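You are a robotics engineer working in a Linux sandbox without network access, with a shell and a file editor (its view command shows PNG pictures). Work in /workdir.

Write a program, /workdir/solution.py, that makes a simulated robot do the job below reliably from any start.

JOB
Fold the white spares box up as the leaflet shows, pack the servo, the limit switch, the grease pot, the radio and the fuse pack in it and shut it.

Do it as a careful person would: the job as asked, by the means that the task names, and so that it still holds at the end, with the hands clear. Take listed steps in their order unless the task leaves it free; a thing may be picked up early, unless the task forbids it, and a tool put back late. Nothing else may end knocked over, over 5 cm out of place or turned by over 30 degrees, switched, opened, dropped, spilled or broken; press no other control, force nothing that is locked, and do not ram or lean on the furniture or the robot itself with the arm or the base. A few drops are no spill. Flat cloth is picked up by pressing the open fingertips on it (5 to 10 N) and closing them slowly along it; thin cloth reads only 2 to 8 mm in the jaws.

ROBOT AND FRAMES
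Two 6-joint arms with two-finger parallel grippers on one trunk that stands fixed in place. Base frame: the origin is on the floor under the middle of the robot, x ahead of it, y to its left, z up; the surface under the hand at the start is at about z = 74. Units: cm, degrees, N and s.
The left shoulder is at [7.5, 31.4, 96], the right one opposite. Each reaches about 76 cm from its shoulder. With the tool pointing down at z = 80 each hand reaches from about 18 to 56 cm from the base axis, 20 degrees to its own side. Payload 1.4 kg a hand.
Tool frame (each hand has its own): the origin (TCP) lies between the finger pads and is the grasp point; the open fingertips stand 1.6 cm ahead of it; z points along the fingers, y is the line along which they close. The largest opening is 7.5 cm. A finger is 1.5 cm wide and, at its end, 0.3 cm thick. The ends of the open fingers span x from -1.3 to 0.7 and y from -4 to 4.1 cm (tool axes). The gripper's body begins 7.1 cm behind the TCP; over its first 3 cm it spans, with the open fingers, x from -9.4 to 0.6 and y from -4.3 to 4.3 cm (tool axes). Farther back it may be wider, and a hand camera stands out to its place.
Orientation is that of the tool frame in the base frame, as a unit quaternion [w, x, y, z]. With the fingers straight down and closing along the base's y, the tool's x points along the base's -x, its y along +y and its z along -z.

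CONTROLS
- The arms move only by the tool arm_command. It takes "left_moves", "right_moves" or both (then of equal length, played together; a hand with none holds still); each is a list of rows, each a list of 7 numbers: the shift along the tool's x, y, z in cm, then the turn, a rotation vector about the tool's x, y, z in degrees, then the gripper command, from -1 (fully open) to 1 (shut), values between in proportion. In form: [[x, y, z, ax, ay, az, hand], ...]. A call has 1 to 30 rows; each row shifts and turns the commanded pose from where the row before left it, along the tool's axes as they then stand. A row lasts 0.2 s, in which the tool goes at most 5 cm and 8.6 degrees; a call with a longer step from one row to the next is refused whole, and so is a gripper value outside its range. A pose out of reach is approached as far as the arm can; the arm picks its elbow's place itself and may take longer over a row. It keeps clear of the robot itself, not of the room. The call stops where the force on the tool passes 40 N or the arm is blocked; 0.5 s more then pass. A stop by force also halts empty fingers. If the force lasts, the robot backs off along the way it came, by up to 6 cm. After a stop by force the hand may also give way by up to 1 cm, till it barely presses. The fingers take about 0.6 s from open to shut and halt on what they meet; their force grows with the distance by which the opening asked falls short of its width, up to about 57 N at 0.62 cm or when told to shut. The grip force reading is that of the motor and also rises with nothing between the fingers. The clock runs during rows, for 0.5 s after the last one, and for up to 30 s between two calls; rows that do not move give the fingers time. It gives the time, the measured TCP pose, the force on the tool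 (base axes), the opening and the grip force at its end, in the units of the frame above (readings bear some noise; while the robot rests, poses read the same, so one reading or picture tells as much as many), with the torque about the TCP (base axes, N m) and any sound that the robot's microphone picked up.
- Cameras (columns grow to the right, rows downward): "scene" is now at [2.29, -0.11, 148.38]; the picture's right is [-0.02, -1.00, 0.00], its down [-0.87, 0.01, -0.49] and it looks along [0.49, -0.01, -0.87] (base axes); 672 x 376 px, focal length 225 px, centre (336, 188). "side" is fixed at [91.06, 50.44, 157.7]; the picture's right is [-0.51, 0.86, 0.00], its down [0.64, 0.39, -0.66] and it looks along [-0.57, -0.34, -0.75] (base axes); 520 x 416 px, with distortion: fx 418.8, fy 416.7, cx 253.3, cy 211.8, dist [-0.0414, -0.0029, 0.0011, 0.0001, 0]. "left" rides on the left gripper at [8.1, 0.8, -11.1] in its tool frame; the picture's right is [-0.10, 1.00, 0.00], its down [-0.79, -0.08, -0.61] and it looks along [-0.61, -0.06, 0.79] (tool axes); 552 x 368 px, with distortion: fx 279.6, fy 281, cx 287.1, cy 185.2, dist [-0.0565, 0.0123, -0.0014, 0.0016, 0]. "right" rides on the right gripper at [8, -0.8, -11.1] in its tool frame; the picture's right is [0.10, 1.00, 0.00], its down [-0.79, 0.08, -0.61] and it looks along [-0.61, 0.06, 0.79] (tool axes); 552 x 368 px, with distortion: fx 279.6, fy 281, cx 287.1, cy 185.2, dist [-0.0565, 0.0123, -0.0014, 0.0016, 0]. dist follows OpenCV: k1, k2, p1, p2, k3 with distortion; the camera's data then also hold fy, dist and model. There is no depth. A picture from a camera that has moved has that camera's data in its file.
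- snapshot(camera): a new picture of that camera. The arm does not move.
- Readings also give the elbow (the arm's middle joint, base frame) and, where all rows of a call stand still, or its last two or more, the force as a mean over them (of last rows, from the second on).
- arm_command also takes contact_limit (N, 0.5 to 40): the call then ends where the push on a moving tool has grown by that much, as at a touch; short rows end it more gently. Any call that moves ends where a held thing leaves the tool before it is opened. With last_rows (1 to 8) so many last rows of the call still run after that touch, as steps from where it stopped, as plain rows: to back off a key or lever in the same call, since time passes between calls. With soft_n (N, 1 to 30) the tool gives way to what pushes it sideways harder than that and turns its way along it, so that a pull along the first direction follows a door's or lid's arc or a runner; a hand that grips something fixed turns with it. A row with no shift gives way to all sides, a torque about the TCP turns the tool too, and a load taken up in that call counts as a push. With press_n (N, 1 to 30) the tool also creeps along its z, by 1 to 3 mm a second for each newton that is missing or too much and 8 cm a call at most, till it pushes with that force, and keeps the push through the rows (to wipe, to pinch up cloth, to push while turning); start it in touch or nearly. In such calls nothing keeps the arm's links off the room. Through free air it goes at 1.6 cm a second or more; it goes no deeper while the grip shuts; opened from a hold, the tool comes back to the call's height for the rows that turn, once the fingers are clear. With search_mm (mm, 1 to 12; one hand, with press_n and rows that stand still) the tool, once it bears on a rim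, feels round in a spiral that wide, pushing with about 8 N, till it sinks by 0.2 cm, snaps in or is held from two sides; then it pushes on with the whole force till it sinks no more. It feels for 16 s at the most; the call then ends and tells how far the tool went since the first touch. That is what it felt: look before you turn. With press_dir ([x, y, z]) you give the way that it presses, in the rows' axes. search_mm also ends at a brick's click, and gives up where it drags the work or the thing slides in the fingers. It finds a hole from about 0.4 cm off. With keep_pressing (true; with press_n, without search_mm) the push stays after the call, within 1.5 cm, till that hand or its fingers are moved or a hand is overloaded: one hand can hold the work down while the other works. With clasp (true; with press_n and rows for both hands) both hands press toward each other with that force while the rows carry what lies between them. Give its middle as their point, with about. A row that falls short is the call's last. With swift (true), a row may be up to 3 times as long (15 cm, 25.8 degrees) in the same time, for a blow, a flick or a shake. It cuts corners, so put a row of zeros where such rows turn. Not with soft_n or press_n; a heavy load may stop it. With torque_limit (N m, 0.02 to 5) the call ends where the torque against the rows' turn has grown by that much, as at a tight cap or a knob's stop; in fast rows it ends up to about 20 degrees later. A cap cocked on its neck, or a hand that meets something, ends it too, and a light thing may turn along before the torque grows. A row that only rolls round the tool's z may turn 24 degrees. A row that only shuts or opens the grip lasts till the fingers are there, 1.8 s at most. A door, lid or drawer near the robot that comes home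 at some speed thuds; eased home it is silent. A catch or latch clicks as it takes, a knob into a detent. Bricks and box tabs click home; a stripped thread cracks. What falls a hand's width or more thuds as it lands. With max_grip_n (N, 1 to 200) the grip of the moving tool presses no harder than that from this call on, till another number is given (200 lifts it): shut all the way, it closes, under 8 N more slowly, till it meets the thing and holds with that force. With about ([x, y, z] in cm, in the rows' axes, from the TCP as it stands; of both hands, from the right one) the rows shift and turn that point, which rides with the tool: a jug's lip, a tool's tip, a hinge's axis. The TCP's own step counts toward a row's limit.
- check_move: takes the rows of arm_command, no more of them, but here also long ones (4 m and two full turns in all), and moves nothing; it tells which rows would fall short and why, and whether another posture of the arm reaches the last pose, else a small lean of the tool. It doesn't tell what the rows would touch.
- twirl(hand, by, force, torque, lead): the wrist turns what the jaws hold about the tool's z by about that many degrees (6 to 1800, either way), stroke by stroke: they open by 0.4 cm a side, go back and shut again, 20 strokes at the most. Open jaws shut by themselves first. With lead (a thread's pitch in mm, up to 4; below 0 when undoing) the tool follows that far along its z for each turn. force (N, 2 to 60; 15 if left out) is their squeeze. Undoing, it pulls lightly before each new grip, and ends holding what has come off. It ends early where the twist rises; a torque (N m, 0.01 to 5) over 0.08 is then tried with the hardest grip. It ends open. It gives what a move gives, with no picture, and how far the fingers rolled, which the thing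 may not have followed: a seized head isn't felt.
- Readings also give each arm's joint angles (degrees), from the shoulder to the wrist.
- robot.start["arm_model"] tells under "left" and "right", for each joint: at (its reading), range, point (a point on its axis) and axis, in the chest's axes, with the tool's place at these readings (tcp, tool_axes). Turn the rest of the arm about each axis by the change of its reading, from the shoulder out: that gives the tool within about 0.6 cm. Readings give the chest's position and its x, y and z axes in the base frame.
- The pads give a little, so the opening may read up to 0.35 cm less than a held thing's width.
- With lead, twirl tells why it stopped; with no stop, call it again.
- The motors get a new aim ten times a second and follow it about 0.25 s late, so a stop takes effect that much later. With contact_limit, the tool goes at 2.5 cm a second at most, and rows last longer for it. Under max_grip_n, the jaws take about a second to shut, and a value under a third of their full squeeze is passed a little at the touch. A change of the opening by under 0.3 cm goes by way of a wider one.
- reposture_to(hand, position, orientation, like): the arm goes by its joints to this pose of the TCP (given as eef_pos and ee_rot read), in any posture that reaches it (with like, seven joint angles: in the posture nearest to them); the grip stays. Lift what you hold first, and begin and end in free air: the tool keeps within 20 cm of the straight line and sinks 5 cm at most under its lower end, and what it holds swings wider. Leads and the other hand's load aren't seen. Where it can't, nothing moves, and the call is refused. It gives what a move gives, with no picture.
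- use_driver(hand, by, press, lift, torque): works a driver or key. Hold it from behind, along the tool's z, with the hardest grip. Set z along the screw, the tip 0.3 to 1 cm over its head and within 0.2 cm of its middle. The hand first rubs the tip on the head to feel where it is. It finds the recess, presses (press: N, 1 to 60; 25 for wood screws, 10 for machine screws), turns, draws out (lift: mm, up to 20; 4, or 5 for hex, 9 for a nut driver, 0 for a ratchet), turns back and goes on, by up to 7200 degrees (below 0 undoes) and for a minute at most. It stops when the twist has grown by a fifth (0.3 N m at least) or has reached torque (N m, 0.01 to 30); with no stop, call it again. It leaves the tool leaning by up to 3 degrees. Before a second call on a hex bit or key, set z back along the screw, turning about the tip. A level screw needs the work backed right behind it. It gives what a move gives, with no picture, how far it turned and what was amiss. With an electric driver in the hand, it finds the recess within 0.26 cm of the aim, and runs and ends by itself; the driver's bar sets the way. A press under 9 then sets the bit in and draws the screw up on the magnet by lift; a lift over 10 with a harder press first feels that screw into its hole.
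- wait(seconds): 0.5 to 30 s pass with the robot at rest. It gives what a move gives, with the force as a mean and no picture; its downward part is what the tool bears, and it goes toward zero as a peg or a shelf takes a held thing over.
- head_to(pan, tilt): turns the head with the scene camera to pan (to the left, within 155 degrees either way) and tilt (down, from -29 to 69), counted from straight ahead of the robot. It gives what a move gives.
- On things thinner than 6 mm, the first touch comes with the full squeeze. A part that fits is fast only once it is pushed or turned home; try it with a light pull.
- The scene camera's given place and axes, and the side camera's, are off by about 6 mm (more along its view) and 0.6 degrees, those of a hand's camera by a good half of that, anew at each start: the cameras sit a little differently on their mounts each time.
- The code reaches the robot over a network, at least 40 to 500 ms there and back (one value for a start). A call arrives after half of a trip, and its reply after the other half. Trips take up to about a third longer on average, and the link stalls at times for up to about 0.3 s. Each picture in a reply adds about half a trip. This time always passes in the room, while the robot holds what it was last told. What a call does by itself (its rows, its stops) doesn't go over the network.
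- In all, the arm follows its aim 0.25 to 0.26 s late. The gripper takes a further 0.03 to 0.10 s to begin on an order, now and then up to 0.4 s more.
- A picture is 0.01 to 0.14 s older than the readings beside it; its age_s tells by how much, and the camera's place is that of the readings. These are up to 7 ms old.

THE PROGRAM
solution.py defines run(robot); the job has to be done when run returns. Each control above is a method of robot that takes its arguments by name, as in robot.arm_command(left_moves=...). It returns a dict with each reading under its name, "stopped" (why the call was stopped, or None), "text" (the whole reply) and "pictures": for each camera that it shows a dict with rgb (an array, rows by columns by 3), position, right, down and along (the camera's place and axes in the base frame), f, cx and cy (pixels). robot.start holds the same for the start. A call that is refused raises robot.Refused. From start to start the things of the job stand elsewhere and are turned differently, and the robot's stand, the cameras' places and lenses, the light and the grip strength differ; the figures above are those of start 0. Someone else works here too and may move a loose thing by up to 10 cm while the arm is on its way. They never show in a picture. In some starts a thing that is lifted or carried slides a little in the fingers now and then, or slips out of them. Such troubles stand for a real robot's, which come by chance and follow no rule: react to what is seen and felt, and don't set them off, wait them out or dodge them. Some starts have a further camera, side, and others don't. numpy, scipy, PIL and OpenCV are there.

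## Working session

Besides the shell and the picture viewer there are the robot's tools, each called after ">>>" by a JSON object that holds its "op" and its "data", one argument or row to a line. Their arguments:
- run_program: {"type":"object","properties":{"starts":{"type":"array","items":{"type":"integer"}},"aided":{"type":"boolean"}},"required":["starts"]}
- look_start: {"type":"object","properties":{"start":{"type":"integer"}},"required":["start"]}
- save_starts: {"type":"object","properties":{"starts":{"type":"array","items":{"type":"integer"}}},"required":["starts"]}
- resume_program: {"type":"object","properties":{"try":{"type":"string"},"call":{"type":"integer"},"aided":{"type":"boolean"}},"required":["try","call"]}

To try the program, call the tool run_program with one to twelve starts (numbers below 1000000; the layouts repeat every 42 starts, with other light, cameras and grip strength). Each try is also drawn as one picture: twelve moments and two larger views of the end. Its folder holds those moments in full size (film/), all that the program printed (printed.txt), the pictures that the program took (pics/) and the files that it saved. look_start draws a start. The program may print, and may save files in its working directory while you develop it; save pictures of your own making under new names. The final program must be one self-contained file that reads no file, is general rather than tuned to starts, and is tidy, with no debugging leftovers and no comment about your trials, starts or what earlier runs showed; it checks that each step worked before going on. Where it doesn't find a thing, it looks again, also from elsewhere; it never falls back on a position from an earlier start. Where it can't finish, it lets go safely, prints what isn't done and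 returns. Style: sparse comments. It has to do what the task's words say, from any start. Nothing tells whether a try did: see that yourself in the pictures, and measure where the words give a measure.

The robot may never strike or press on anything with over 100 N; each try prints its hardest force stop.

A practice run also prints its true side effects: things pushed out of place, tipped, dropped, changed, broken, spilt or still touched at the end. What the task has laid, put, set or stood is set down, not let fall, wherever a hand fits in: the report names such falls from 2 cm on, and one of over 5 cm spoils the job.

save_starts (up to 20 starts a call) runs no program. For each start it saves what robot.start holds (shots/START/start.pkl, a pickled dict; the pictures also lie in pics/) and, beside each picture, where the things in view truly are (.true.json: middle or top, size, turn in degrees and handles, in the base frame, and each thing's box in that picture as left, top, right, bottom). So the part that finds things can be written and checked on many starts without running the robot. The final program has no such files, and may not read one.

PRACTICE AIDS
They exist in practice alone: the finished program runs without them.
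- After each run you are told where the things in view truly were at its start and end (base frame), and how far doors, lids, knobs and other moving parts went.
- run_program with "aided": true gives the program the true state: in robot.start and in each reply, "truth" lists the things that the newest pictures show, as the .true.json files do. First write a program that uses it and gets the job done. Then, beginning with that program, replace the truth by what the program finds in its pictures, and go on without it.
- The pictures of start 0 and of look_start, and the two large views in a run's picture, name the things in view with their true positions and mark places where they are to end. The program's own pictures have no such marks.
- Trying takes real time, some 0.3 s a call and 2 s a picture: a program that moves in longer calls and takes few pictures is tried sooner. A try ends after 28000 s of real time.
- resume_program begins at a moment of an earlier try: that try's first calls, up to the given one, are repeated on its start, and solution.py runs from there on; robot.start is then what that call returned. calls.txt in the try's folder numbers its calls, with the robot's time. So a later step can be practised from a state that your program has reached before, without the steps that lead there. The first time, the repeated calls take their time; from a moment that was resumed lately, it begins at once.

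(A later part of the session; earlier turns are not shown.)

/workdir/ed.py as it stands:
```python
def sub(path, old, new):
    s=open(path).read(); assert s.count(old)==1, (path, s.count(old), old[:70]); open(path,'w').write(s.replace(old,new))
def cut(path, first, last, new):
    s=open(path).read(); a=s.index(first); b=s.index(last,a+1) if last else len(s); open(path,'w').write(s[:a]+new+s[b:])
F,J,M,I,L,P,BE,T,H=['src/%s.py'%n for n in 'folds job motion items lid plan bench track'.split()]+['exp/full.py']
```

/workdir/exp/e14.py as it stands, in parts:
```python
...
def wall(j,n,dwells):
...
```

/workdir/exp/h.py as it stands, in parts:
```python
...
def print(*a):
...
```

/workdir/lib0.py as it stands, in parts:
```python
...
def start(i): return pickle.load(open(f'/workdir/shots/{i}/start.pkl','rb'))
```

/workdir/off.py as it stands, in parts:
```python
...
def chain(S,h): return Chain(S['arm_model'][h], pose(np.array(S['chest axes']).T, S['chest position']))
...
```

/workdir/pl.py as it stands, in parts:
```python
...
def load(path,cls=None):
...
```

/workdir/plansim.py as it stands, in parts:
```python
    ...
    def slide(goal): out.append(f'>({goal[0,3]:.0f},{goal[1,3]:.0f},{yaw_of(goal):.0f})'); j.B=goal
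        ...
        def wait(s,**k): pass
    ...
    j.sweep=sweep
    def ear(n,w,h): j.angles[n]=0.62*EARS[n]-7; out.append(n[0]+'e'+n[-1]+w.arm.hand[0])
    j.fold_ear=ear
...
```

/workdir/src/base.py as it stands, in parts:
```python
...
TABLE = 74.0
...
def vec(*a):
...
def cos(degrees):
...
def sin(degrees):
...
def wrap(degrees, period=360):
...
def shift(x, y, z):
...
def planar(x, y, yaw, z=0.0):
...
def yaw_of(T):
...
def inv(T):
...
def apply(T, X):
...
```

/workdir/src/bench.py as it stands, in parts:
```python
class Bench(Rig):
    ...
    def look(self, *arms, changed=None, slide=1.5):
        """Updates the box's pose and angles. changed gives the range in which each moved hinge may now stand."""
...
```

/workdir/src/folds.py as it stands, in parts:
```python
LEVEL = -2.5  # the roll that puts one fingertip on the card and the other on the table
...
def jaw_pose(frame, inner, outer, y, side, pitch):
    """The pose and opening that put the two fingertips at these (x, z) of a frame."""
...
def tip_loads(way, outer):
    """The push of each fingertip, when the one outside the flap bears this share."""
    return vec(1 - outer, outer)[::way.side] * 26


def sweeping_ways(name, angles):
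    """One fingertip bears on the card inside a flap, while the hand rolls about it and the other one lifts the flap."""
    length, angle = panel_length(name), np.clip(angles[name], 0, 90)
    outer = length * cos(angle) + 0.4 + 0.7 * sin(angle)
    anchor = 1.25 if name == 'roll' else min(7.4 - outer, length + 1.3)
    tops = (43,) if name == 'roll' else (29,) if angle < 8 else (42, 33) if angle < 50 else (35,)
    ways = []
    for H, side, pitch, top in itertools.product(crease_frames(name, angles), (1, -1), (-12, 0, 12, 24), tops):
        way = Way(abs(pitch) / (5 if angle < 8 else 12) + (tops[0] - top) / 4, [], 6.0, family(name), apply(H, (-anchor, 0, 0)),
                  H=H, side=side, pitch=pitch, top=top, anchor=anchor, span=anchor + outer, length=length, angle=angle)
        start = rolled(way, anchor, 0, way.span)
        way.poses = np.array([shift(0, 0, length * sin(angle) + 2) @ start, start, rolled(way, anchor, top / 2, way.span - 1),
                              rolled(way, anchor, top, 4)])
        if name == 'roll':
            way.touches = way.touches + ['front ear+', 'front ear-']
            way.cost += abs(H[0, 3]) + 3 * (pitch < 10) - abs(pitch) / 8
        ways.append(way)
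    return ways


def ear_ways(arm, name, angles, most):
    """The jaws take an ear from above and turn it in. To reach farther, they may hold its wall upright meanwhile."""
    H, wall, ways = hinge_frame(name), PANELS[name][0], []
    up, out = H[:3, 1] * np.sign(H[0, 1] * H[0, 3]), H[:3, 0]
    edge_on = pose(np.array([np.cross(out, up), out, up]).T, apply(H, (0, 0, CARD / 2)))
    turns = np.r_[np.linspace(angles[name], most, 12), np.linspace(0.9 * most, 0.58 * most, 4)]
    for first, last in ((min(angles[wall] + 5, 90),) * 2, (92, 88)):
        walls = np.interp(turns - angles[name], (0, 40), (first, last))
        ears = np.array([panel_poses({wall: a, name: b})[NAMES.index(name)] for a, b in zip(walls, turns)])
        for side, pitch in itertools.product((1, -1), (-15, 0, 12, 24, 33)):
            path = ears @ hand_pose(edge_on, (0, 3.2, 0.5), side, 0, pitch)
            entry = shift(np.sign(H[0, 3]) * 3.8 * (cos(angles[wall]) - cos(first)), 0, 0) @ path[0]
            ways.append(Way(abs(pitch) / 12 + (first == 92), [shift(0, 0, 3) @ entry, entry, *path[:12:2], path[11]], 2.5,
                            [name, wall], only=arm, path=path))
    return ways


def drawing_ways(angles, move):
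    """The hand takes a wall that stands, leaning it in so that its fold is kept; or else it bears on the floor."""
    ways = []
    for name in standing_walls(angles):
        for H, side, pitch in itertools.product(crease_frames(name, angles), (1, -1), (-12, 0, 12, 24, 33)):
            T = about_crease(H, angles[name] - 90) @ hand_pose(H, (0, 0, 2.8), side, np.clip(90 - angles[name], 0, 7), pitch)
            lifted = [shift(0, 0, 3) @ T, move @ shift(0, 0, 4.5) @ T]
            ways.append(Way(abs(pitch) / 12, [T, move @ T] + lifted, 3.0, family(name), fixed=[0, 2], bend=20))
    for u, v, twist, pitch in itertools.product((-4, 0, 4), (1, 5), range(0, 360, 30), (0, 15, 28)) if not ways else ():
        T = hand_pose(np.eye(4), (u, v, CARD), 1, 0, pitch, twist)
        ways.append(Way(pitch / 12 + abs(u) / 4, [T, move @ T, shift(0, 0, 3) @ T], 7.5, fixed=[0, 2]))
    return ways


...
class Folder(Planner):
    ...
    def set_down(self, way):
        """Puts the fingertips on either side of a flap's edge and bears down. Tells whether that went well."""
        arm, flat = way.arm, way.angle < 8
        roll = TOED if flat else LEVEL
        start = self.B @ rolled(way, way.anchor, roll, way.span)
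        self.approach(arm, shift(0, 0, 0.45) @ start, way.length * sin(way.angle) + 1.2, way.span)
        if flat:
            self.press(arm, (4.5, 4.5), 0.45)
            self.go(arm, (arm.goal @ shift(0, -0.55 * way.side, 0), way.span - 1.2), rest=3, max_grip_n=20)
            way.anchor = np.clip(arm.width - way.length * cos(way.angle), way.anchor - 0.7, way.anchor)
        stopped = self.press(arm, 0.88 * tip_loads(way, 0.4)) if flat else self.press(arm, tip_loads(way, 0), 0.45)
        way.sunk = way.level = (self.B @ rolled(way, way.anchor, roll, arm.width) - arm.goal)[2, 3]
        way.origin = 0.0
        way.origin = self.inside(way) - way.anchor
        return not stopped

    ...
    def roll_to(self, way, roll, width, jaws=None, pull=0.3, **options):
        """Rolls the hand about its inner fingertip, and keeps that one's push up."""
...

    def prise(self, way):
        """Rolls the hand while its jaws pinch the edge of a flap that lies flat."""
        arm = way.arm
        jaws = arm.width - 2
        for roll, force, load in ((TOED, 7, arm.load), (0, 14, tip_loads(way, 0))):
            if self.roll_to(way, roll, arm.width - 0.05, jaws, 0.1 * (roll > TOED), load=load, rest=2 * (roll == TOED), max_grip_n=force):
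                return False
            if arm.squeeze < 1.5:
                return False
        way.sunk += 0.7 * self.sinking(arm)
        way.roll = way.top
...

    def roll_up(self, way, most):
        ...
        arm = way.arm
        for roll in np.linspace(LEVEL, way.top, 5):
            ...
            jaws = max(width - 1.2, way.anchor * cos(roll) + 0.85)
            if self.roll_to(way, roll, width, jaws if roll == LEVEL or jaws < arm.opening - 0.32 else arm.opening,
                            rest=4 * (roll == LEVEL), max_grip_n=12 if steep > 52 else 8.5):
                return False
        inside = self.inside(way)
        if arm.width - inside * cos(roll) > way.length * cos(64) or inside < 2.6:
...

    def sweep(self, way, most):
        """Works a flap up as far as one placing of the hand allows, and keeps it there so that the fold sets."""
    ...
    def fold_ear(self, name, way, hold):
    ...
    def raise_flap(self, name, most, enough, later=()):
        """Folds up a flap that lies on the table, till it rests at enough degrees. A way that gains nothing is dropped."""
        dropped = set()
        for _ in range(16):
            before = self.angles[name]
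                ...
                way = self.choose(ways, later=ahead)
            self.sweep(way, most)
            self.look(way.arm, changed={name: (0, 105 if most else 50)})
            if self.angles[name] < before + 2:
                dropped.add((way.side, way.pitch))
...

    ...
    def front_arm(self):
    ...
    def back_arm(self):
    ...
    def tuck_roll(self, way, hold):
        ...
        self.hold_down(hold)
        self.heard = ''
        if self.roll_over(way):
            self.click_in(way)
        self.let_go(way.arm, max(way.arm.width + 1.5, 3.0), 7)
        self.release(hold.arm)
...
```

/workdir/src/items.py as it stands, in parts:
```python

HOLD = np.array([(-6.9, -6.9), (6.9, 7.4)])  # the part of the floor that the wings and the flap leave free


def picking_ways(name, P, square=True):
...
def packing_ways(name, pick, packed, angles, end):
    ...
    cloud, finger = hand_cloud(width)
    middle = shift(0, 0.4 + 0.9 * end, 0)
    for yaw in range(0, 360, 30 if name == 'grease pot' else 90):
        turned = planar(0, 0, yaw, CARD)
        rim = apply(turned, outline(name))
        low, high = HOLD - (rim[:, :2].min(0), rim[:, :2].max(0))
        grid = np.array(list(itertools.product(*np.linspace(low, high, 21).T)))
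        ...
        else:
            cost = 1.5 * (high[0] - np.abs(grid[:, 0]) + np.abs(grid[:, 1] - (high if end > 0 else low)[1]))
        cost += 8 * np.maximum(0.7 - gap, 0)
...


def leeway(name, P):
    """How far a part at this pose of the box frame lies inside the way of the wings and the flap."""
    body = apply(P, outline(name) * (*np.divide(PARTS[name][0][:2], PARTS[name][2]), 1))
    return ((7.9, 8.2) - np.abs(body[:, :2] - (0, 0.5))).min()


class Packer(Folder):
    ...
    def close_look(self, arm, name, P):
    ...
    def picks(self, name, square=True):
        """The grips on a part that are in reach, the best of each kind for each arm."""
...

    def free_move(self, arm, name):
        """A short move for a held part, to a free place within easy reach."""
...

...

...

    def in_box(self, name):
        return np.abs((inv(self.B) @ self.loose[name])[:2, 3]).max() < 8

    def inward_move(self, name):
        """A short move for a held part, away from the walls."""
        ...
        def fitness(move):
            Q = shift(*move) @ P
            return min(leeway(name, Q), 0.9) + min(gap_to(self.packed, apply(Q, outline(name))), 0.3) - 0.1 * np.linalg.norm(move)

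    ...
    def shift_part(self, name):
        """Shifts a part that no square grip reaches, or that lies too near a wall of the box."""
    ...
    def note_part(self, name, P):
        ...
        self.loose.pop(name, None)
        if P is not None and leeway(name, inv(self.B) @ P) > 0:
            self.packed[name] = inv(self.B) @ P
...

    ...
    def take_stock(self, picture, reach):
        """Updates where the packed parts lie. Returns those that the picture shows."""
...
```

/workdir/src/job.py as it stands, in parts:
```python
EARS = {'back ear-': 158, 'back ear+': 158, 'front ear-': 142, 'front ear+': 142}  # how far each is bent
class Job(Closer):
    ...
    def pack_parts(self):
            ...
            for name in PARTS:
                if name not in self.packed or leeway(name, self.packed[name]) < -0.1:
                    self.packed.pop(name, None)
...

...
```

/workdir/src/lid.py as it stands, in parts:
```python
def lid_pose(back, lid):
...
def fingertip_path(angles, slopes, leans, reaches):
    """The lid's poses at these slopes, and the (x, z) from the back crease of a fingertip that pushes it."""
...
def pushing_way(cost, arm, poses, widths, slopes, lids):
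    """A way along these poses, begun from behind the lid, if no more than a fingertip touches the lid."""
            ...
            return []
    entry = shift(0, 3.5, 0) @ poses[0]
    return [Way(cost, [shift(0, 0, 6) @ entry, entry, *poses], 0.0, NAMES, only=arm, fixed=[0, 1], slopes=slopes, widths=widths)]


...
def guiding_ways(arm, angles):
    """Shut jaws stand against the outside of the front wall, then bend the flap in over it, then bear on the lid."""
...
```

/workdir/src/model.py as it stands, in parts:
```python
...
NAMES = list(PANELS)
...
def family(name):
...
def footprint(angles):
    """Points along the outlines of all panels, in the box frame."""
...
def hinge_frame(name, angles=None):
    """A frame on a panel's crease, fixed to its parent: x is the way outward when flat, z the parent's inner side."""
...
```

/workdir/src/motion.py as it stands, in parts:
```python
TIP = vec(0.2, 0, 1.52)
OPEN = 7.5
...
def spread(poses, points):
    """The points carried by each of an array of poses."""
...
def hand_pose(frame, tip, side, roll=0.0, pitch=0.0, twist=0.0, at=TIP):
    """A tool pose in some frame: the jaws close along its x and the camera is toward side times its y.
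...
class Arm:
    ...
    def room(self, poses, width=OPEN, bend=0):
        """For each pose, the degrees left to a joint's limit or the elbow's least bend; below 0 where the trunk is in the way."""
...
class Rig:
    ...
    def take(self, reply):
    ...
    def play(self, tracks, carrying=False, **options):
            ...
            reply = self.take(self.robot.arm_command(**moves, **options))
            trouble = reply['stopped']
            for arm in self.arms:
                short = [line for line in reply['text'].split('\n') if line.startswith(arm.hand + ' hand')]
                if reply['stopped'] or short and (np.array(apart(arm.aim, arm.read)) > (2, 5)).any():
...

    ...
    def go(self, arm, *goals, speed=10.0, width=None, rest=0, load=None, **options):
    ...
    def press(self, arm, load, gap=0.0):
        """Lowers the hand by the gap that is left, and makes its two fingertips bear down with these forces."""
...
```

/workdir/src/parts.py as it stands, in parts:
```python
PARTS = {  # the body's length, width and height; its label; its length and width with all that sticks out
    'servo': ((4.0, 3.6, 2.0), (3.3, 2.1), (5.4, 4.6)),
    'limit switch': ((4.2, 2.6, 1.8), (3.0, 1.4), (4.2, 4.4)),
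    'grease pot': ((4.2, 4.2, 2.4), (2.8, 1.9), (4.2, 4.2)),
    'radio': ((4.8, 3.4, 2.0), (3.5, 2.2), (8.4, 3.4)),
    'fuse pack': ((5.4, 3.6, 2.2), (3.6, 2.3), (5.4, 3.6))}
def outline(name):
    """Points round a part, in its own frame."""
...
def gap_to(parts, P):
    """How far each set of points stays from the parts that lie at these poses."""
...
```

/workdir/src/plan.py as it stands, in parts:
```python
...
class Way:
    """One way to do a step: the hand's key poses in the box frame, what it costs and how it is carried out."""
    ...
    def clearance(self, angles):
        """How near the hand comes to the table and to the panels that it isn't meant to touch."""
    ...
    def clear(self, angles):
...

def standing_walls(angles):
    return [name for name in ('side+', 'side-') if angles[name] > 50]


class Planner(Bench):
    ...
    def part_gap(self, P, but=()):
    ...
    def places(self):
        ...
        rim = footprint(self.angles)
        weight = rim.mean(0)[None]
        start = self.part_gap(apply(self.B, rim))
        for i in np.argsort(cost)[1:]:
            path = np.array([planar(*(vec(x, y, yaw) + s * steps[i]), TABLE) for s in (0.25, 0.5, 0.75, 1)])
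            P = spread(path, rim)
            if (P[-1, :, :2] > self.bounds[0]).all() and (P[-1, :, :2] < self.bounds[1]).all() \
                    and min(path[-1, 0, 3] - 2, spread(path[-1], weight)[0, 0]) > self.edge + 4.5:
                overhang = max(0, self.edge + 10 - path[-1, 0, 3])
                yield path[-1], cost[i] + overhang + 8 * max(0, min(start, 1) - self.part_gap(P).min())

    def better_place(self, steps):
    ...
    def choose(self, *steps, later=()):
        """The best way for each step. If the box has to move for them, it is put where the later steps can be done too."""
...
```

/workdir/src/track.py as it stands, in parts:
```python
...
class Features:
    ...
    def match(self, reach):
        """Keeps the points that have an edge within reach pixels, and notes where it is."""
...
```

```bash
cd /workdir && cat tr; for x in "42 137" "42 183" "42 472" "42 504" "45 199" "45 518" "45 604" "45 657" "49 463" "64 536" "77 585" "77 637" "77 648" "77 701" "77 725" "81 579"; do set -- $x; echo "== $1"; ./tr 078_start$1 $(($2-4)) $2 | cut -c1-130; done
```

```text
#!/usr/bin/env python3
import sys,re
d,a,b=sys.argv[1],int(sys.argv[2]),int(sys.argv[3]); arm=sys.argv[4] if len(sys.argv)>4 else None; pat=sys.argv[5] if len(sys.argv)>5 else '.'
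for l in open(f'/workdir/runs/{d}/trace.txt'):
    n=int(l.split()[0])
    if a<=n<=b and re.search(pat,l):
        p=l.rstrip().split(' |'); h=p[0].split()
        rest=[x for x in p[1:] if arm in (None,'b') or x[0]==arm]
        if rest or 'STOP' in l: print(h[0],h[1].split('<')[0][:7],*h[2:],*[x[2:] if arm in('l','r') else x for x in rest], 'STOP' if 'STOP' in l and not any('STOP' in x for x in rest) else '')
== 42
133 settle 7 l p1.7,-0.0,0.51 e0.0,-0.0,-0.1 w7.44 g0 F2,-5,2 
134 press 7 l p1.6,0.0,0.15 e-0.1,0.0,0.2 w7.44 g0 F3,-4,8 
135 press 7 l p2.0,-0.4,-0.38 e0.3,-0.4,-0.0 w7.43 g0 F1,3,29 
136 press 7 l p2.0,-0.4,-0.29 e0.3,-0.4,-0.1 w7.43 g0 F2,1,29 
137 roll_to 7 l p1.7,-0.0,0.09 e0.6,-0.0,0.2 w7.10 g0 F-1,4,11 STOP 
== 42
179 press 48 l p0.5,-0.1,0.19 e0.1,-0.1,0.2 w7.39 g0 F2,-3,12 
180 press 48 l p1.1,-0.6,-0.40 e0.7,-0.6,-0.1 w7.39 g0 F-3,1,36 
181 press 48 l p1.1,-0.5,-0.37 e0.6,-0.5,-0.4 w7.39 g0 F-1,-2,29 
182 press 48 l p1.1,-0.4,-0.30 e0.6,-0.4,-0.4 w7.39 g0 F-0,-2,28 
183 roll_to 48 l p0.7,-0.0,0.15 e1.0,-0.0,-0.1 w7.15 g4 F-1,2,12 STOP 
== 42
468 press 16 l p0.5,-0.1,-0.70 e-0.3,-0.1,-0.3 w7.45 g0 F-3,0,28 
469 roll_to 17 l p0.3,-0.2,-0.65 e0.1,-0.2,-0.4 w6.81 g13 F5,-1,25 
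470 roll_to 37 l p0.0,-0.2,-0.11 e-0.1,-0.2,-0.4 w6.47 g6 F-1,0,28 
471 roll_to 54 l p-0.4,-0.2,0.40 e-0.1,-0.2,-0.5 w5.93 g9 F-4,1,28 
472 roll_to 56 l p0.1,-0.3,1.45 e0.9,-0.3,0.1 w4.56 g1 F1,1,3 r p-13.1,-74.1,23.14 e0.1,-0.1,0.1 w7.51 g0 F1,0,-0 STOP 
== 42
500 approac 35 l p0.3,0.0,0.85 e-0.1,0.0,0.3 w7.51 g0 F-1,-0,2 
501 settle 35 l p0.4,0.0,0.45 e-0.0,0.0,-0.1 w7.51 g0 F-7,0,2 
502 press 35 l p0.4,0.0,-0.06 e-0.1,0.0,-0.0 w7.51 g0 F-1,0,3 
503 press 35 l p0.1,0.1,-0.66 e-0.3,0.1,-0.2 w7.46 g0 F-4,2,29 
504 roll_to 35 l p0.4,-0.0,-0.30 e0.7,-0.0,0.1 w7.14 g0 F6,-1,8 STOP 
== 45
195 settle 37 r p1.1,0.0,0.49 e0.1,0.0,-0.1 w7.43 g0 F2,3,2 
196 press 37 r p1.1,0.1,0.08 e0.1,0.1,0.1 w7.43 g0 F3,3,11 
197 press 37 r p1.7,0.6,-0.61 e0.7,0.6,-0.3 w7.42 g0 F-1,-1,33 
198 press 37 r p1.7,0.5,-0.54 e0.6,0.5,-0.5 w7.42 g0 F-1,-0,29 
199 roll_to 41 r p0.7,0.1,0.01 e0.3,0.1,-0.1 w5.98 g3 F-1,-3,10 STOP 
== 45
514 approac 57 l p-0.5,0.1,0.76 e-0.1,0.1,0.2 w7.43 g0 F-4,2,2 
515 settle 57 l p-0.4,0.0,0.55 e0.0,0.0,-0.0 w7.43 g0 F-3,1,2 
516 press 57 l p-0.3,0.1,0.00 e0.1,0.1,0.0 w7.43 g0 F-4,1,3 
517 press 57 l p-0.5,0.1,-0.56 e-0.1,0.1,-0.1 w7.40 g0 F-3,0,28 
518 roll_to 57 l p-0.4,0.2,-0.22 e0.8,0.2,0.2 w7.13 g0 F-4,-0,8 STOP 
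== 45
600 settle 27 l p0.7,0.0,0.53 e-0.1,0.0,-0.0 w7.49 g0 F5,-1,2 
601 press 27 l p0.7,0.0,-0.05 e-0.1,0.0,-0.0 w7.49 g0 F4,1,3 
602 press 27 l p1.4,-0.0,-0.66 e0.6,-0.0,-0.2 w7.41 g0 F-9,2,35 
603 press 27 l p1.4,-0.0,-0.57 e0.6,-0.0,-0.4 w7.42 g0 F-6,2,28 
604 roll_to 27 l p0.9,-0.0,-0.22 e0.8,-0.0,-0.1 w6.89 g4 F3,4,16 STOP 
== 45
653 settle 90 l p-2.1,-0.0,0.51 e0.1,-0.0,-0.1 w6.68 g0 F5,-0,3 
654 press 90 l p-2.1,-0.0,0.01 e0.0,-0.0,0.0 w6.68 g0 F4,-1,6 
655 press 90 l p-1.4,-0.2,-0.64 e0.7,-0.2,-0.2 w6.64 g0 F-5,-5,29 
656 press 90 l p-1.5,-0.3,-0.60 e0.7,-0.3,-0.3 w6.64 g0 F-6,-3,28 
657 roll_to 90 l p-1.9,-0.2,-0.12 e0.7,-0.2,0.1 w6.34 g1 F-2,-3,13 STOP 
== 49
459 approac 78 l p-1.9,0.0,0.79 e-0.1,0.0,0.2 w7.47 g0 F-1,0,3 
460 settle 78 l p-1.8,0.1,0.55 e-0.0,0.1,-0.0 w7.47 g0 F-6,2,3 
461 press 78 l p-1.7,0.0,0.01 e0.0,0.0,0.0 w7.47 g0 F-2,-0,2 
462 press 78 l p-2.1,0.0,-0.56 e-0.3,0.0,-0.1 w7.46 g0 F1,-1,29 
463 roll_to 78 l p-1.8,-0.0,-0.15 e0.8,-0.0,0.2 w7.17 g0 F2,-2,7 r p-15.7,-68.9,23.09 e0.2,-0.2,0.1 w7.52 g0 F0,0,0 STOP 
== 64
532 roll_to 126 l p-2.4,-0.2,0.84 e0.6,-0.2,0.1 w2.76 g0 F2,3,11 
533 roll_to 133 l p-2.7,-0.1,0.55 e0.5,-0.1,0.2 w2.23 g0 F1,3,16 
534 roll_to 143 l p-2.4,-0.2,0.38 e0.9,-0.2,0.4 w1.75 g0 F-7,1,21 
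535 sweep 140 l p-2.4,-0.3,0.43 e1.0,-0.3,0.5 w1.78 g0 F-2,1,18 
536 sweep 81 l p0.8,-0.1,2.23 e0.3,-0.1,2.0 w6.28 g0 F-1,-2,7 r p-15.8,-74.4,22.93 e-0.2,-0.1,-0.1 w7.47 g0 F1,-1,-1 STOP 
== 77
581 settle 75 l p-1.3,0.1,0.45 e0.1,0.1,-0.1 w7.27 g0 F-10,-5,2 
582 settle 75 l p-1.3,0.1,0.47 e0.1,0.1,-0.1 w7.27 g0 F-8,-4,2 
583 press 75 l p-1.3,0.0,0.07 e0.1,0.0,0.1 w7.27 g0 F0,-0,2 
584 press 75 l p-1.7,-0.0,-0.59 e-0.3,-0.0,-0.1 w7.23 g0 F6,2,27 
585 roll_to 75 l p-1.5,0.0,-0.14 e0.7,0.0,0.3 w6.74 g0 F4,1,6 STOP 
== 77
633 settle 12 l p1.0,0.0,0.51 e0.0,0.0,-0.1 w7.40 g0 F4,2,2 
634 press 12 l p1.0,0.0,0.18 e0.1,0.0,0.2 w7.40 g0 F0,1,12 
635 press 12 l p1.7,0.4,-0.54 e0.8,0.4,-0.2 w7.38 g0 F-5,4,35 
636 press 12 l p1.7,0.4,-0.42 e0.7,0.4,-0.4 w7.38 g0 F-3,6,29 
637 roll_to 12 l p1.3,0.1,0.06 e0.9,0.1,-0.0 w6.91 g4 F2,2,17 STOP 
== 77
644 approac 12 l p1.1,0.0,0.71 e0.1,0.0,0.1 w7.49 g0 F-0,0,3 
645 settle 12 l p1.0,-0.0,0.45 e0.0,-0.0,-0.1 w7.49 g0 F4,3,2 
646 press 12 l p1.1,0.0,-0.02 e0.2,0.0,0.0 w7.49 g0 F3,3,8 
647 press 12 l p1.7,0.3,-0.63 e0.8,0.3,-0.2 w7.48 g0 F-3,-1,29 
648 roll_to 12 l p1.3,0.1,-0.11 e0.9,0.1,0.2 w7.15 g1 F-1,-2,15 STOP 
== 77
697 press 24 l p0.9,0.1,-0.01 e0.1,0.1,0.0 w7.42 g0 F3,-0,7 
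698 press 24 l p1.5,0.3,-0.62 e0.7,0.3,-0.2 w7.39 g0 F-5,-3,30 
699 press 24 l p1.4,0.2,-0.49 e0.6,0.2,-0.3 w7.39 g0 F-4,-2,30 
700 press 24 l p1.4,0.2,-0.47 e0.6,0.2,-0.4 w7.39 g0 F-3,-3,29 
701 roll_to 24 l p1.1,-0.0,-0.08 e0.9,-0.0,-0.1 w7.13 g2 F-3,-4,9 STOP 
== 77
721 settle 24 l p0.8,-0.1,0.57 e-0.1,-0.1,0.0 w7.34 g0 F3,2,2 
722 press 24 l p0.9,-0.0,0.23 e0.1,-0.0,0.3 w7.33 g0 F1,3,12 
723 press 24 l p1.6,0.3,-0.43 e0.7,0.3,-0.1 w7.33 g0 F-4,7,36 
724 press 24 l p1.5,0.4,-0.32 e0.7,0.4,-0.3 w7.33 g0 F-4,6,28 
725 roll_to 25 l p1.0,0.1,0.07 e0.8,0.1,0.0 w6.88 g5 F4,4,16 STOP 
== 81
575 roll_to 76 l p-1.4,0.1,-0.47 e0.8,0.1,-0.3 w5.87 g0 F5,-0,28 
576 roll_to 86 l p-1.7,0.1,0.21 e0.8,0.1,-0.2 w5.85 g0 F1,1,26 
577 roll_to 93 l p-2.0,0.1,0.73 e0.7,0.1,-0.1 w5.85 g0 F0,-0,24 
578 roll_to 105 l p-2.4,0.1,1.11 e0.5,0.1,-0.0 w5.40 g0 F1,-1,20 
579 roll_to 113 l p-3.0,0.1,1.67 e0.3,0.1,0.4 w5.01 g0 F2,0,8 STOP 
```

```bash
cd /workdir && cat > earhist.py <<'E'
import sys,glob,re
pre=sys.argv[1]; names=sys.argv[2:] or ['back ear+','back ear-']
for d in sorted(glob.glob(f'/workdir/runs/{pre}*'),key=lambda d:int(d.split('start')[1])):
    last={}; act=''; out=[]
    for l in open(d+'/log.txt'):
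        m=re.match(r'\[(\d+)\] (.*)',l)
        if m and not m[2].startswith('close'): act=m[1]+' '+' '.join(m[2].split()[:3])
        if re.match(r'\[\d+ \d+r\] look',l):
            for n,e,t,q in re.findall(r'((?:front|back) ear[+-]|[a-z]+[+-]?)=(-?\d+)/(-?\d+)(\??)',l):
                if n in names and not q:
                    if abs(int(t)-last.get(n,0))>=2 and not act.split()[1].startswith(('tuck_f',)): out.append(f'{n[-1]}{e}/{t}({act})')
                    last[n]=int(t)
    print(d.split('start')[1],' '.join(out).replace('ear back ear','E').replace('grasp ',''))
E
python3 earhist.py 078
```

```text
42 +86/86(212 E+) -91/92(263 E-)
43 -90/91(190 E-) +85/86(240 E+)
45 -91/91(243 E-) +84/85(321 E+)
49 +79/80(168 E+) -90/91(186 E-) +82/83(207 E+) -87/87(676 radio left)
61 +90/90(295 E+) -92/91(295 E+)
62 -90/91(227 ear front ear-) +80/80(305 E+)
64 -91/92(198 E-) +78/78(217 E+) +91/91(236 E+) +89/89(254 slide to (38.2,6.1,-2))
66 -91/92(201 E-) -90/88(220 slide to (44.9,2.3,-29)) +83/84(260 E+)
69 -91/91(259 slide to (41.4,3.7,-7)) +89/90(269 E+) -90/88(395 slide to (38.3,2.1,8)) -88/84(443 slide to (38.4,-0.9,-10)) -82/82(771 radio left)
73 +78/79(150 E+) +80/83(199 E+) -89/91(231 E-)
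77 -91/91(267 E-) +75/76(289 E+) +90/90(310 E+)
81 -91/91(189 E-) -89/85(207 slide to (40.4,9.2,-21)) +85/85(218 E+) -88/77(238 slide to (40.5,9.3,-24))
```

```bash
cd /workdir && cp -r src old/src_2230 && cat > /tmp/e1.py <<'E'
import sys; sys.path.insert(0,'/workdir')
from ed import *
# --- slides: finer path, parts out of the way first
sub(P,'''def standing_walls(angles):''','''def swept(start, goal, rim):
    """The points of the card's rim all along a slide."""
    step = np.r_[(goal - start)[:2, 3], wrap(yaw_of(goal) - yaw_of(start), 360)]
    return spread(np.array([planar(*(np.r_[start[:2, 3], yaw_of(start)] + s * step), TABLE) for s in np.arange(1, 9) / 8]), rim)


def standing_walls(angles):''')
sub(P,'''            path = np.array([planar(*(vec(x, y, yaw) + s * steps[i]), TABLE) for s in (0.25, 0.5, 0.75, 1)])
            P = spread(path, rim)
            if (P[-1, :, :2] > self.bounds[0]).all() and (P[-1, :, :2] < self.bounds[1]).all() \\
                    and min(path[-1, 0, 3] - 2, spread(path[-1], weight)[0, 0]) > self.edge + 4.5:
                overhang = max(0, self.edge + 10 - path[-1, 0, 3])
                yield path[-1], cost[i] + overhang + 8 * max(0, min(start, 1) - self.part_gap(P).min())
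''','''            goal = planar(*(vec(x, y, yaw) + steps[i]), TABLE)
            P = apply(goal, rim)[:, :2]
            if (P > self.bounds[0]).all() and (P < self.bounds[1]).all() and min(goal[0, 3] - 2, P[:, 0].mean()) > self.edge + 4.5:
                overhang = max(0, self.edge + 10 - goal[0, 3])
                yield goal, cost[i] + overhang + 8 * max(0, min(start, 1) - self.part_gap(swept(self.B, goal, rim)).min())
''')
sub(P,'''        weight = rim.mean(0)[None]
''','')
# --- sweeps
sub(F,'''    return vec(1 - outer, outer)[::way.side] * 26''','''    return vec(1 - outer, outer)[::way.side] * way.force''')
sub(F,'''H=H, side=side, pitch=pitch, top=top, anchor=anchor, span=anchor + outer, length=length, angle=angle)''',
 '''H=H, side=side, pitch=pitch, top=top, anchor=anchor, span=anchor + outer, length=length, angle=angle, roll=0)''')
sub(F,'''else self.press(arm, tip_loads(way, 0), 0.45)''','''else self.press(arm, 0.62 * tip_loads(way, 0), 0.45)''')
sub(F,'''    def prise(self, way):''','''    def bear(self, way):
        """Puts the whole load on the inner fingertip."""
        before = way.arm.goal[2, 3]
        stopped = self.press(way.arm, tip_loads(way, 0))
        way.sunk = way.level = way.sunk + before - way.arm.goal[2, 3]
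        return stopped

    def prise(self, way):''')
sub(F,'''            if self.roll_to(way, roll, width, jaws if roll == LEVEL or jaws < arm.opening - 0.32 else arm.opening,
                            rest=4 * (roll == LEVEL), max_grip_n=12 if steep > 52 else 8.5):
                return False
''','''            force = 12 if steep > 52 else 8.5
            if roll == LEVEL:
                stopped = self.roll_to(way, roll, width, jaws, load=arm.load, rest=4, max_grip_n=force) or self.bear(way)
            else:
                stopped = self.roll_to(way, roll, width, jaws if jaws < arm.opening - 0.32 else arm.opening, max_grip_n=force)
            if stopped:
                return False
''')
sub(F,'''        dropped = set()
        for _ in range(16):''','''        dropped, stops = set(), self.force_stops
        for _ in range(16):''')
sub(F,'''            self.sweep(way, most)
            self.look(way.arm, changed={name: (0, 105 if most else 50)})
''','''            way.force = max((26 if before < 8 else 25) - 3 * (self.force_stops - stops), 17)
            self.sweep(way, most)
            highest = before + 15 if way.roll < 5 else 45 if before < 8 else 105 if most else 50
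            self.look(way.arm, changed={name: (0, highest)})
''')
sub(M,'''        self.heard = ''

    def other''','''        self.heard = ''
        self.force_stops = 0

    def other''')
sub(M,'''            trouble = reply['stopped']
''','''            trouble = reply['stopped']
            self.force_stops += 'force' in (trouble or '')
''')
# --- ears
sub(F,'''hand_pose(edge_on, (0, 3.2, 0.5), side, 0, pitch)''','''hand_pose(edge_on, (0, 3.9, 0.8) if side > 0 else (0, 3.2, 0.5), side, 0, pitch)''')
sub(F,'''[T, move @ T] + lifted, 3.0, family(name), fixed''','''[T, move @ T] + lifted, 3.0, [name], fixed''')
E
python3 /tmp/e1.py; grep -n "def wrap" -A3 src/base.py; grep -h "!!" runs/078_start*/log.txt | sed 's/[0-9.]\+/N/g' | cut -c1-120 | sort | uniq -c; cat ev.py | head -50
```

```text
41:def wrap(degrees, period=360):
42-    return (degrees + period / 2) % period - period / 2
43-
44-
      1    !! N None right hand out of reach, approached as far as the arm can: row N (row N: joint N at its end (N is at the sh
      3    !! N None right hand out of reach, approached as far as the arm can: row N (row N: the arm can't take that pose from 
     26    !! N stopped in row N (left hand): the force on the tool passed its limit at N N (the readings are from after the  []
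      8    !! N stopped in row N (left hand): the held thing left the tool; the commanded pose is now the measured one []
      2    !! N stopped in row N (right hand): the force on the tool passed its limit at N N (the readings are from after the []
     35    !! N stopped in row N (right hand): the held thing left the tool; the commanded pose is now the measured one []
import os; os.environ['OMP_NUM_THREADS']='1'; os.environ['OPENBLAS_NUM_THREADS']='1'
exec(open('/workdir/lk.py').read().split("if __name__")[0])
from multiprocessing import Pool
cv2.setNumThreads(1)
def one(p):
    j,vs,d=load(p); t=time.time(); T=d['T']; fresh=d.get('fresh',T)
    if len(d['changed'])>1:
        keep=('front','roll') if 'front' in d['changed'] else list(d['changed'])[:1]
        j.angles.update({n:T[n] for n in d['changed'] if n not in keep}); d['changed']={n:d['changed'][n] for n in keep}
    if '053' in p: j.angles.update({n:T[n] for n in ('side+','side-','front ear+','front ear-')})
    if '039' in p and 'front ear-' not in d['changed']: j.angles['front ear-']=T['front ear-']
    fit=j.make_out(vs,d['changed'],d['slide'])
    e=np.r_[fit.B[:2,3]-T['box'][0][:2],wrap(yaw_of(fit.B)-T['box'][1])] if 'box' in T else np.zeros(3)
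    bad={n:(round(a),round(T[n])) for n,a in fit.angles.items() if n in T and n in fresh and abs(a-T[n])>5}
    return p,e,bad,fit.share(),time.time()-t,{n:(round(fit.angles[n]),round(T.get(n,-99)),float(round(fit.share(family(n),12),2))) for n in d['changed']},len(vs)
if __name__=='__main__':
    paths=sorted(sum([glob.glob(a) for a in sys.argv[1:] if a!='-a'],[]))
    with Pool(2) as P: R=P.map(one,paths)
    for run in sorted({r[0].split('/')[-2] for r in R}):
        rs=[r for r in R if r[0].split('/')[-2]==run]
        bias=np.median([r[1] for r in R if r[0].split('/')[-2].split('_')[1]==run.split('_')[1]],0)
        for p,e,bad,share,t,ch,n in rs:
            e=e-bias
            if '-a' in sys.argv or bad or share<0.62 or np.abs(e[:2]).max()>0.4 or abs(e[2])>1.8: print(p[5:],n,e.round(1),'share %.2f %.1fs'%(share,t),ch,'BAD '+str(bad) if bad else '')
    print(len(R),'looks; share pct',np.percentile([r[3] for r in R],(0,10,50)),'time',np.percentile([r[4] for r in R],(50,100)))
```

```bash
cd /workdir && cat > /tmp/e2.py <<'E'
import sys; sys.path.insert(0,'/workdir')
from ed import *
sub(P,"wrap(yaw_of(goal) - yaw_of(start), 360)","wrap(yaw_of(goal) - yaw_of(start))")
sub(I,'''HOLD = np.array([(-6.9, -6.9), (6.9, 7.4)])  # the part of the floor that the wings and the flap leave free

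''','''def floor_space(angles):
    """The corners of that part of the floor which the wings and the flap leave free as they come down."""
    left, right = (7.9 - 4.2 * sin(np.clip(angles['wing' + c] - 90, 0, 10)) for c in '-+')
    return np.array([(-left, -7.7), (right, 8.7)])

''')
sub(I,'''    middle = shift(0, 0.4 + 0.9 * end, 0)
''','''    middle, space = shift(0, 0.2 + 0.9 * end, 0), floor_space(angles) + ((0.9, 0.8), (-0.9, -1.6))
    angles = {**angles, **{ear: max(angles[ear], 90) + 4 for ear in ('back ear+', 'back ear-')}}
''')
sub(I,"low, high = HOLD - (","low, high = space - (")
sub(I,"cost = 1.5 * (high[0] - np.abs(grid[:, 0]) + np.abs(grid[:, 1] - (high if end > 0 else low)[1]))",
      "cost = 1.5 * (np.minimum(grid - low, high - grid)[:, 0] + np.abs(grid[:, 1] - (high if end > 0 else low)[1]))")
sub(I,'''def leeway(name, P):
    """How far a part at this pose of the box frame lies inside the way of the wings and the flap."""
    body = apply(P, outline(name) * (*np.divide(PARTS[name][0][:2], PARTS[name][2]), 1))
    return ((7.9, 8.2) - np.abs(body[:, :2] - (0, 0.5))).min()
''','''def leeway(name, P, angles):
    """How far a part at this pose of the box frame lies inside the way of the wings and the flap."""
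    body = apply(P, outline(name) * (*np.divide(PARTS[name][0][:2], PARTS[name][2]), 1))[:, :2]
    low, high = floor_space(angles)
    return min((body - low).min(), (high - body).min())
''')
sub(I,"return min(leeway(name, Q), 0.9)","return min(leeway(name, Q, self.angles), 0.9)")
sub(I,"if P is not None and leeway(name, inv(self.B) @ P) > 0:","if P is not None and leeway(name, inv(self.B) @ P, self.angles) > 0:")
sub(J,"leeway(name, self.packed[name]) < -0.1","leeway(name, self.packed[name], self.angles) < -0.1")
cut(I,'''    def free_move(self, arm, name):''','''    def in_box(self, name):''','''    def free_move(self, arm, name, avoid):
        """A short move for a held part, to a free place within easy reach and away from these points."""
        P, rim = self.loose[name], apply(self.B, footprint(self.angles))

        def fitness(move):
            path = spread(np.array([shift(*s * move) @ P for s in np.arange(1, 7) / 6]), outline(name))
            free = min(self.part_gap(path, [name]).min(), path[..., 0].min() - self.edge,
                       np.linalg.norm(path[-1, ::2, None] - rim, axis=-1).min(),
                       gap_to({name: shift(*move) @ P}, avoid), (path[-1, :, :2] - self.bounds[0]).min() + 5,
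                       (self.bounds[1] - path[-1, :, :2]).min() + 5)
            free = min(free, Way(0, [inv(self.B) @ shift(*s * move) @ arm.goal for s in (0.5, 1)], OPEN).clearance(self.angles))
            radius = np.linalg.norm((P[:3, 3] + move - arm.chain.points[0])[:2])
            return 20 * min(free, 1) + 2 * min(free, 4) + min(arm.room((shift(*move) @ arm.goal)[None])[0], 3) - abs(radius - 42)

        return max((r * vec(cos(a), sin(a), 0) for r in (2, 4, 8, 12, 16) for a in range(0, 360, 20)), key=fitness)

''')
E
python3 /tmp/e2.py; sed -n '/def shift_part/,/def note_part/p' src/items.py
```

```text
    def shift_part(self, name):
        """Shifts a part that no square grip reaches, or that lies too near a wall of the box."""
        picks = self.picks(name, False)
        if not picks:
            raise Trouble(f'the {name} is out of reach')
        arm = picks[0].arm
        if self.grasp(name, picks[0]):
            move, start = self.inward_move(name) if self.in_box(name) else self.free_move(arm, name), arm.goal
            self.go(arm, *[shift(*(s * move + (0, 0, up))) @ start for s, up in ((0.15, 0.8), (1, 0.8), (1, 0))], speed=5, rest=2)
            self.let_go(arm, min(arm.width + 2, OPEN), 3.5)
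            self.look(arm)
            self.note_part(name, self.close_look(arm, name, shift(*move) @ self.loose[name]))

    def note_part(self, name, P):
```

```bash
cd /workdir && cat > /tmp/e3.py <<'E'
import sys; sys.path.insert(0,'/workdir')
from ed import *
sub(I,'''            free = min(self.part_gap(path, [name]).min(), path[..., 0].min() - self.edge,
                       np.linalg.norm(path[-1, ::2, None] - rim, axis=-1).min(),
                       gap_to({name: shift(*move) @ P}, avoid), (path[-1, :, :2] - self.bounds[0]).min() + 5,
                       (self.bounds[1] - path[-1, :, :2]).min() + 5)
            free = min(free, Way(0, [inv(self.B) @ shift(*s * move) @ arm.goal for s in (0.5, 1)], OPEN).clearance(self.angles))
''','''            end = path[-1, :, :2]
            free = min(self.part_gap(path, [name]).min(), np.linalg.norm(path[:, ::2, None] - rim, axis=-1).min() + 0.5,
                       gap_to({name: shift(*move) @ P}, avoid), end[:, 0].min() - self.edge,
                       np.min([end - self.bounds[0], self.bounds[1] - end]) + 6,
                       Way(0, [inv(self.B) @ shift(*s * move) @ arm.goal for s in (0.5, 1)], OPEN).clearance(self.angles))
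''')
sub(I,'''    def shift_part(self, name):
        """Shifts a part that no square grip reaches, or that lies too near a wall of the box."""
''','''    def shift_part(self, name, goal=None):
        """Shifts a part that no square grip reaches, lies too near a wall, or is in the way of the box's slide to a goal."""
''')
sub(I,'''            move, start = self.inward_move(name) if self.in_box(name) else self.free_move(arm, name), arm.goal
''','''            avoid = swept(self.B, self.B if goal is None else goal, footprint(self.angles)).reshape(-1, 3)
            move, start = self.inward_move(name) if self.in_box(name) else self.free_move(arm, name, avoid), arm.goal
''')
sub(I,'''    def note_part(self, name, P):''','''    def in_the_way(self, name, goal):
        if name not in self.loose or self.in_box(name):
            return False
        rim, part = footprint(self.angles), {name: self.loose[name]}
        return gap_to(part, swept(self.B, goal, rim)).min() < min(0.3, gap_to(part, apply(self.B, rim)) - 0.3)

    def slide_box(self, goal):
        """Takes the parts that the card would sweep along out of its way first."""
        for _, name in itertools.product(range(3), PARTS):
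            if self.in_the_way(name, goal) and self.picks(name, False):
                self.shift_part(name, goal)
        super().slide_box(goal)

    def note_part(self, name, P):''')
sub(I,'''        self.look(arm)
        self.note_part(name, self.close_look(arm, name, self.B @ way.place))
''','''        self.take_stock(self.look(arm).views[0].picture, 2.5)
        self.note_part(name, self.close_look(arm, name, self.B @ way.place))
''')
# ---- lid
sub(L,'''    entry = shift(0, 3.5, 0) @ poses[0]
    return [Way(cost, [shift(0, 0, 6) @ entry, entry, *poses], 0.0, NAMES, only=arm, fixed=[0, 1], slopes=slopes, widths=widths)]
''','''    run_up = max(apply(lids[0], (0, 31.35, 0))[1] - apply(poses[0], TIP)[1], 0) + 3.5
    entry = shift(0, run_up, 0) @ poses[0]
    return [Way(cost, [shift(0, 0, 6) @ entry, entry, *poses], 0.0, NAMES, only=arm, fixed=[0, 1], slopes=slopes, widths=widths,
                run_up=run_up)]
''')
E
sed -n '/^def fingertip_path/,/^def raising_ways/p' src/lid.py | head -5; python3 - <<'E'
exec(open('/workdir/pl.py').read())
for a in ({'back':10,'lid':0},{'back':41,'lid':3},{'back':26,'lid':25}):
    for lean in (40,15):
        sl=np.linspace(a['back']+a['lid']-2,104,8)
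        lids,tips=fingertip_path(a,sl,np.full(8,lean),np.full(8,2.2))
        print(a,lean,apply(lids[0],(0,31.35,0))[1]-9.15-tips[0,0])
E
```

```text
def fingertip_path(angles, slopes, leans, reaches):
    """The lid's poses at these slopes, and the (x, z) from the back crease of a fingertip that pushes it."""
    backs = np.interp(slopes, (slopes[0], max(98, slopes[0] + 25)), (angles['back'], 90))
    lids = np.array([lid_pose(b, a - b) for a, b in zip(slopes, backs)])
    along = np.radians(np.maximum(slopes, 90 - leans))
{'back': 10, 'lid': 0} 40 0.9545060754389993
{'back': 10, 'lid': 0} 15 -0.010153596547894495
{'back': 41, 'lid': 3} 40 0.9545060754389993
{'back': 41, 'lid': 3} 15 -0.010153596547894495
{'back': 26, 'lid': 25} 40 0.9545060754390011
{'back': 26, 'lid': 25} 15 -0.01015359654789627
```

```bash
cd /workdir && python3 - <<'E'
s=open('/tmp/e3.py').read().replace("max(apply(lids[0], (0, 31.35, 0))[1] - apply(poses[0], TIP)[1], 0) + 3.5","max(apply(lids[0], (0, 31.35, 0))[1] - apply(poses[0], TIP)[1], 1) + 2.5")
s+='''
cut(L,'def closing_ways(arm, angles):','def guiding_ways(arm, angles):',"""def following_tips(angles, lean):
    \\"\\"\\"One fingertip follows the lid over and slides toward its hinge; the other one opens out to stand behind the back wall.\\"\\"\\"
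    start = angles['back'] + angles['lid'] - 2
    slopes = np.r_[np.linspace(start, 158, int((158 - start) / 6) + 2), 164, 170, 178]
    leans = np.interp(slopes, (80, 125), (lean, 33))
    lids, tips = fingertip_path(angles, slopes, leans, np.interp(slopes, (50, 90, 118, 158), (2.2, 4.5, 12, 11.3)))
    others = tips + np.interp(slopes, (90, 118), (0.01, 6.9))[:, None] * np.c_[cos(leans), -sin(leans)]
    others[slopes >= 158] = 0.3, 3.7
    return slopes, lids, tips, others


def backing_tips(angles, lean):
    \\"\\"\\"Where the lid's crease is slack, shut jaws push the back wall itself upright, then open out over its top.\\"\\"\\"
    backs = np.linspace(min(angles['back'], 80) - 3, 90, int((90 - angles['back']) / 8) + 3)
    shut = 4.9 * np.c_[cos(backs), sin(backs)] + np.c_[np.interp(backs, (20, 60, 90), (-0.15, 0, 0.3)), 0 * backs - 0.9]
    shut = np.r_[shut, [(0.3, 4.9), (-0.3, 5.55)]]
    slopes = np.r_[np.minimum(backs + angles['lid'], 140), 141, 142, 143, 146, 151]
    lids = [lid_pose(b, slope - b) for b, slope in zip(np.r_[backs, [90] * 5], slopes)]
    tips = np.r_[shut, [(-0.8, 5.9), (-1.4, 6.15), (-3.3, 6.9)]]
    others = np.r_[shut + 0.01 * vec(cos(lean), -sin(lean), 0)[:2], [(0.55, 5.05), (0.5, 4), (0.3, 3.7)]]
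    ending = (values[-4:] for values in following_tips({'back': 40, 'lid': 0}, lean))
    return [np.concatenate(parts) for parts in zip((slopes, lids, tips, others), ending)]


def closing_ways(arm, angles):
    H, ways, slack = hinge_frame('back'), [], angles['lid'] > 29
    for lean in (40, 48) if slack else (40, 27, 15):
        slopes, lids, tips, others = (backing_tips if slack else following_tips)(angles, lean)
        for y, side, pitch in itertools.product((-3, 0, 3), (1, -1), (-12, 0, 12, 24)):
            poses, widths = zip(*[jaw_pose(H, a, b, y, side, pitch) for a, b in zip(tips, others)])
            ways += pushing_way(abs(y) / 2 + abs(pitch) / 12 + abs(40 - lean) / 20, arm, poses, widths, slopes, lids)
    return ways


""")
sub(L,"self.go(arm, self.B @ shift(0, 5, 0) @ inv(self.B) @ arm.goal)","self.go(arm, self.B @ shift(0, way.run_up + 1.5, 0) @ inv(self.B) @ arm.goal)")
sub(L,"""        self.go(back, down[2], speed=3)
""","""        self.go(back, down[2], speed=3)
        for _ in range(3):
            if (back.now - back.goal)[2, 3] > 0.5 and back.force[2] > 9:
                self.take(self.robot.wait(seconds=4))
""")
sub(J,"EARS = {'back ear-': 158, 'back ear+': 158, 'front ear-': 142, 'front ear+': 142}  # how far each is bent",
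 "EARS = {'back ear-': (158, 88), 'back ear+': (158, 88), 'front ear-': (142, 75), 'front ear+': (142, 75)}  # bent to, rests at")
sub(J,"self.angles, EARS[name]), holding","self.angles, EARS[name][0]), holding")
sub(J,"""        for _ in range(10):
            names = [name for name, most in EARS.items() if self.angles[name] < 0.5 * most]
""","""        goes = []
        for _ in range(14):
            names = [name for name, (_, enough) in EARS.items() if self.angles[name] < enough - 2.5 * min(goes.count(name), 4)]
""")
sub(J,"""            self.fold_ear(job[0], *self.choose(*options[job]))
""","""            self.fold_ear(job[0], *self.choose(*options[job]))
            goes.append(job[0])
""")
sub(J,"{'wing+': (171, 91), 'wing-': (171, 91),","{'wing+': (167, 89), 'wing-': (167, 89),")
'''
open('/tmp/e3.py','w').write(s)
E
python3 /tmp/e3.py; sed -i "s/0.62\*EARS\[n\]-7/0.62*EARS[n][0]-7/" plansim.py; cat > /tmp/t1.py <<'E'
exec(open('/workdir/pl.py').read())
for p in ('runs/078_start49/ck_826.pkl','runs/078_start62/ck_908.pkl','runs/078_start81/ck_874.pkl'):
    j=load(p,Job); j.force_stops=0; print(p,j.angles['back'],j.angles['lid'])
    ways=closing_ways(j.back_arm(),j.angles); print(len(ways),sum(w.clear(j.angles) for w in ways))
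    try:
        a,b=j.choose(ways,guiding_ways(j.front_arm(),j.angles)); print(a.cost,a.run_up,a.slopes.round(),np.round(a.widths,1))
    except Trouble as e: print(e)
E
ls runs/078_start49/ck_8*; timeout 300 python3 /tmp/t1.py
```

```text
runs/078_start49/ck_80.pkl
runs/078_start49/ck_826.pkl
runs/078_start49/ck_844.pkl
runs/078_start49/ck_862.pkl
runs/078_start49/ck_883.pkl
runs/078_start49/ck_826.pkl 54.48945351616767 47.307841019266355
18 18
0.4 3.5 [ 99. 105. 112. 118. 124. 131. 137. 141. 142. 143. 146. 151. 158. 164. 170. 178.] [0.  0.  0.  0.  0.  0.  0.  0.  0.  1.6 2.9 4.8 6.9 6.8 6.7 6.6]
runs/078_start62/ck_908.pkl 18.11505157694748 36.97882257900708
0 0
no way was found to reach the box
runs/078_start81/ck_874.pkl 21.657133852427307 32.93604400450099
0 0
no way was found to reach the box
```

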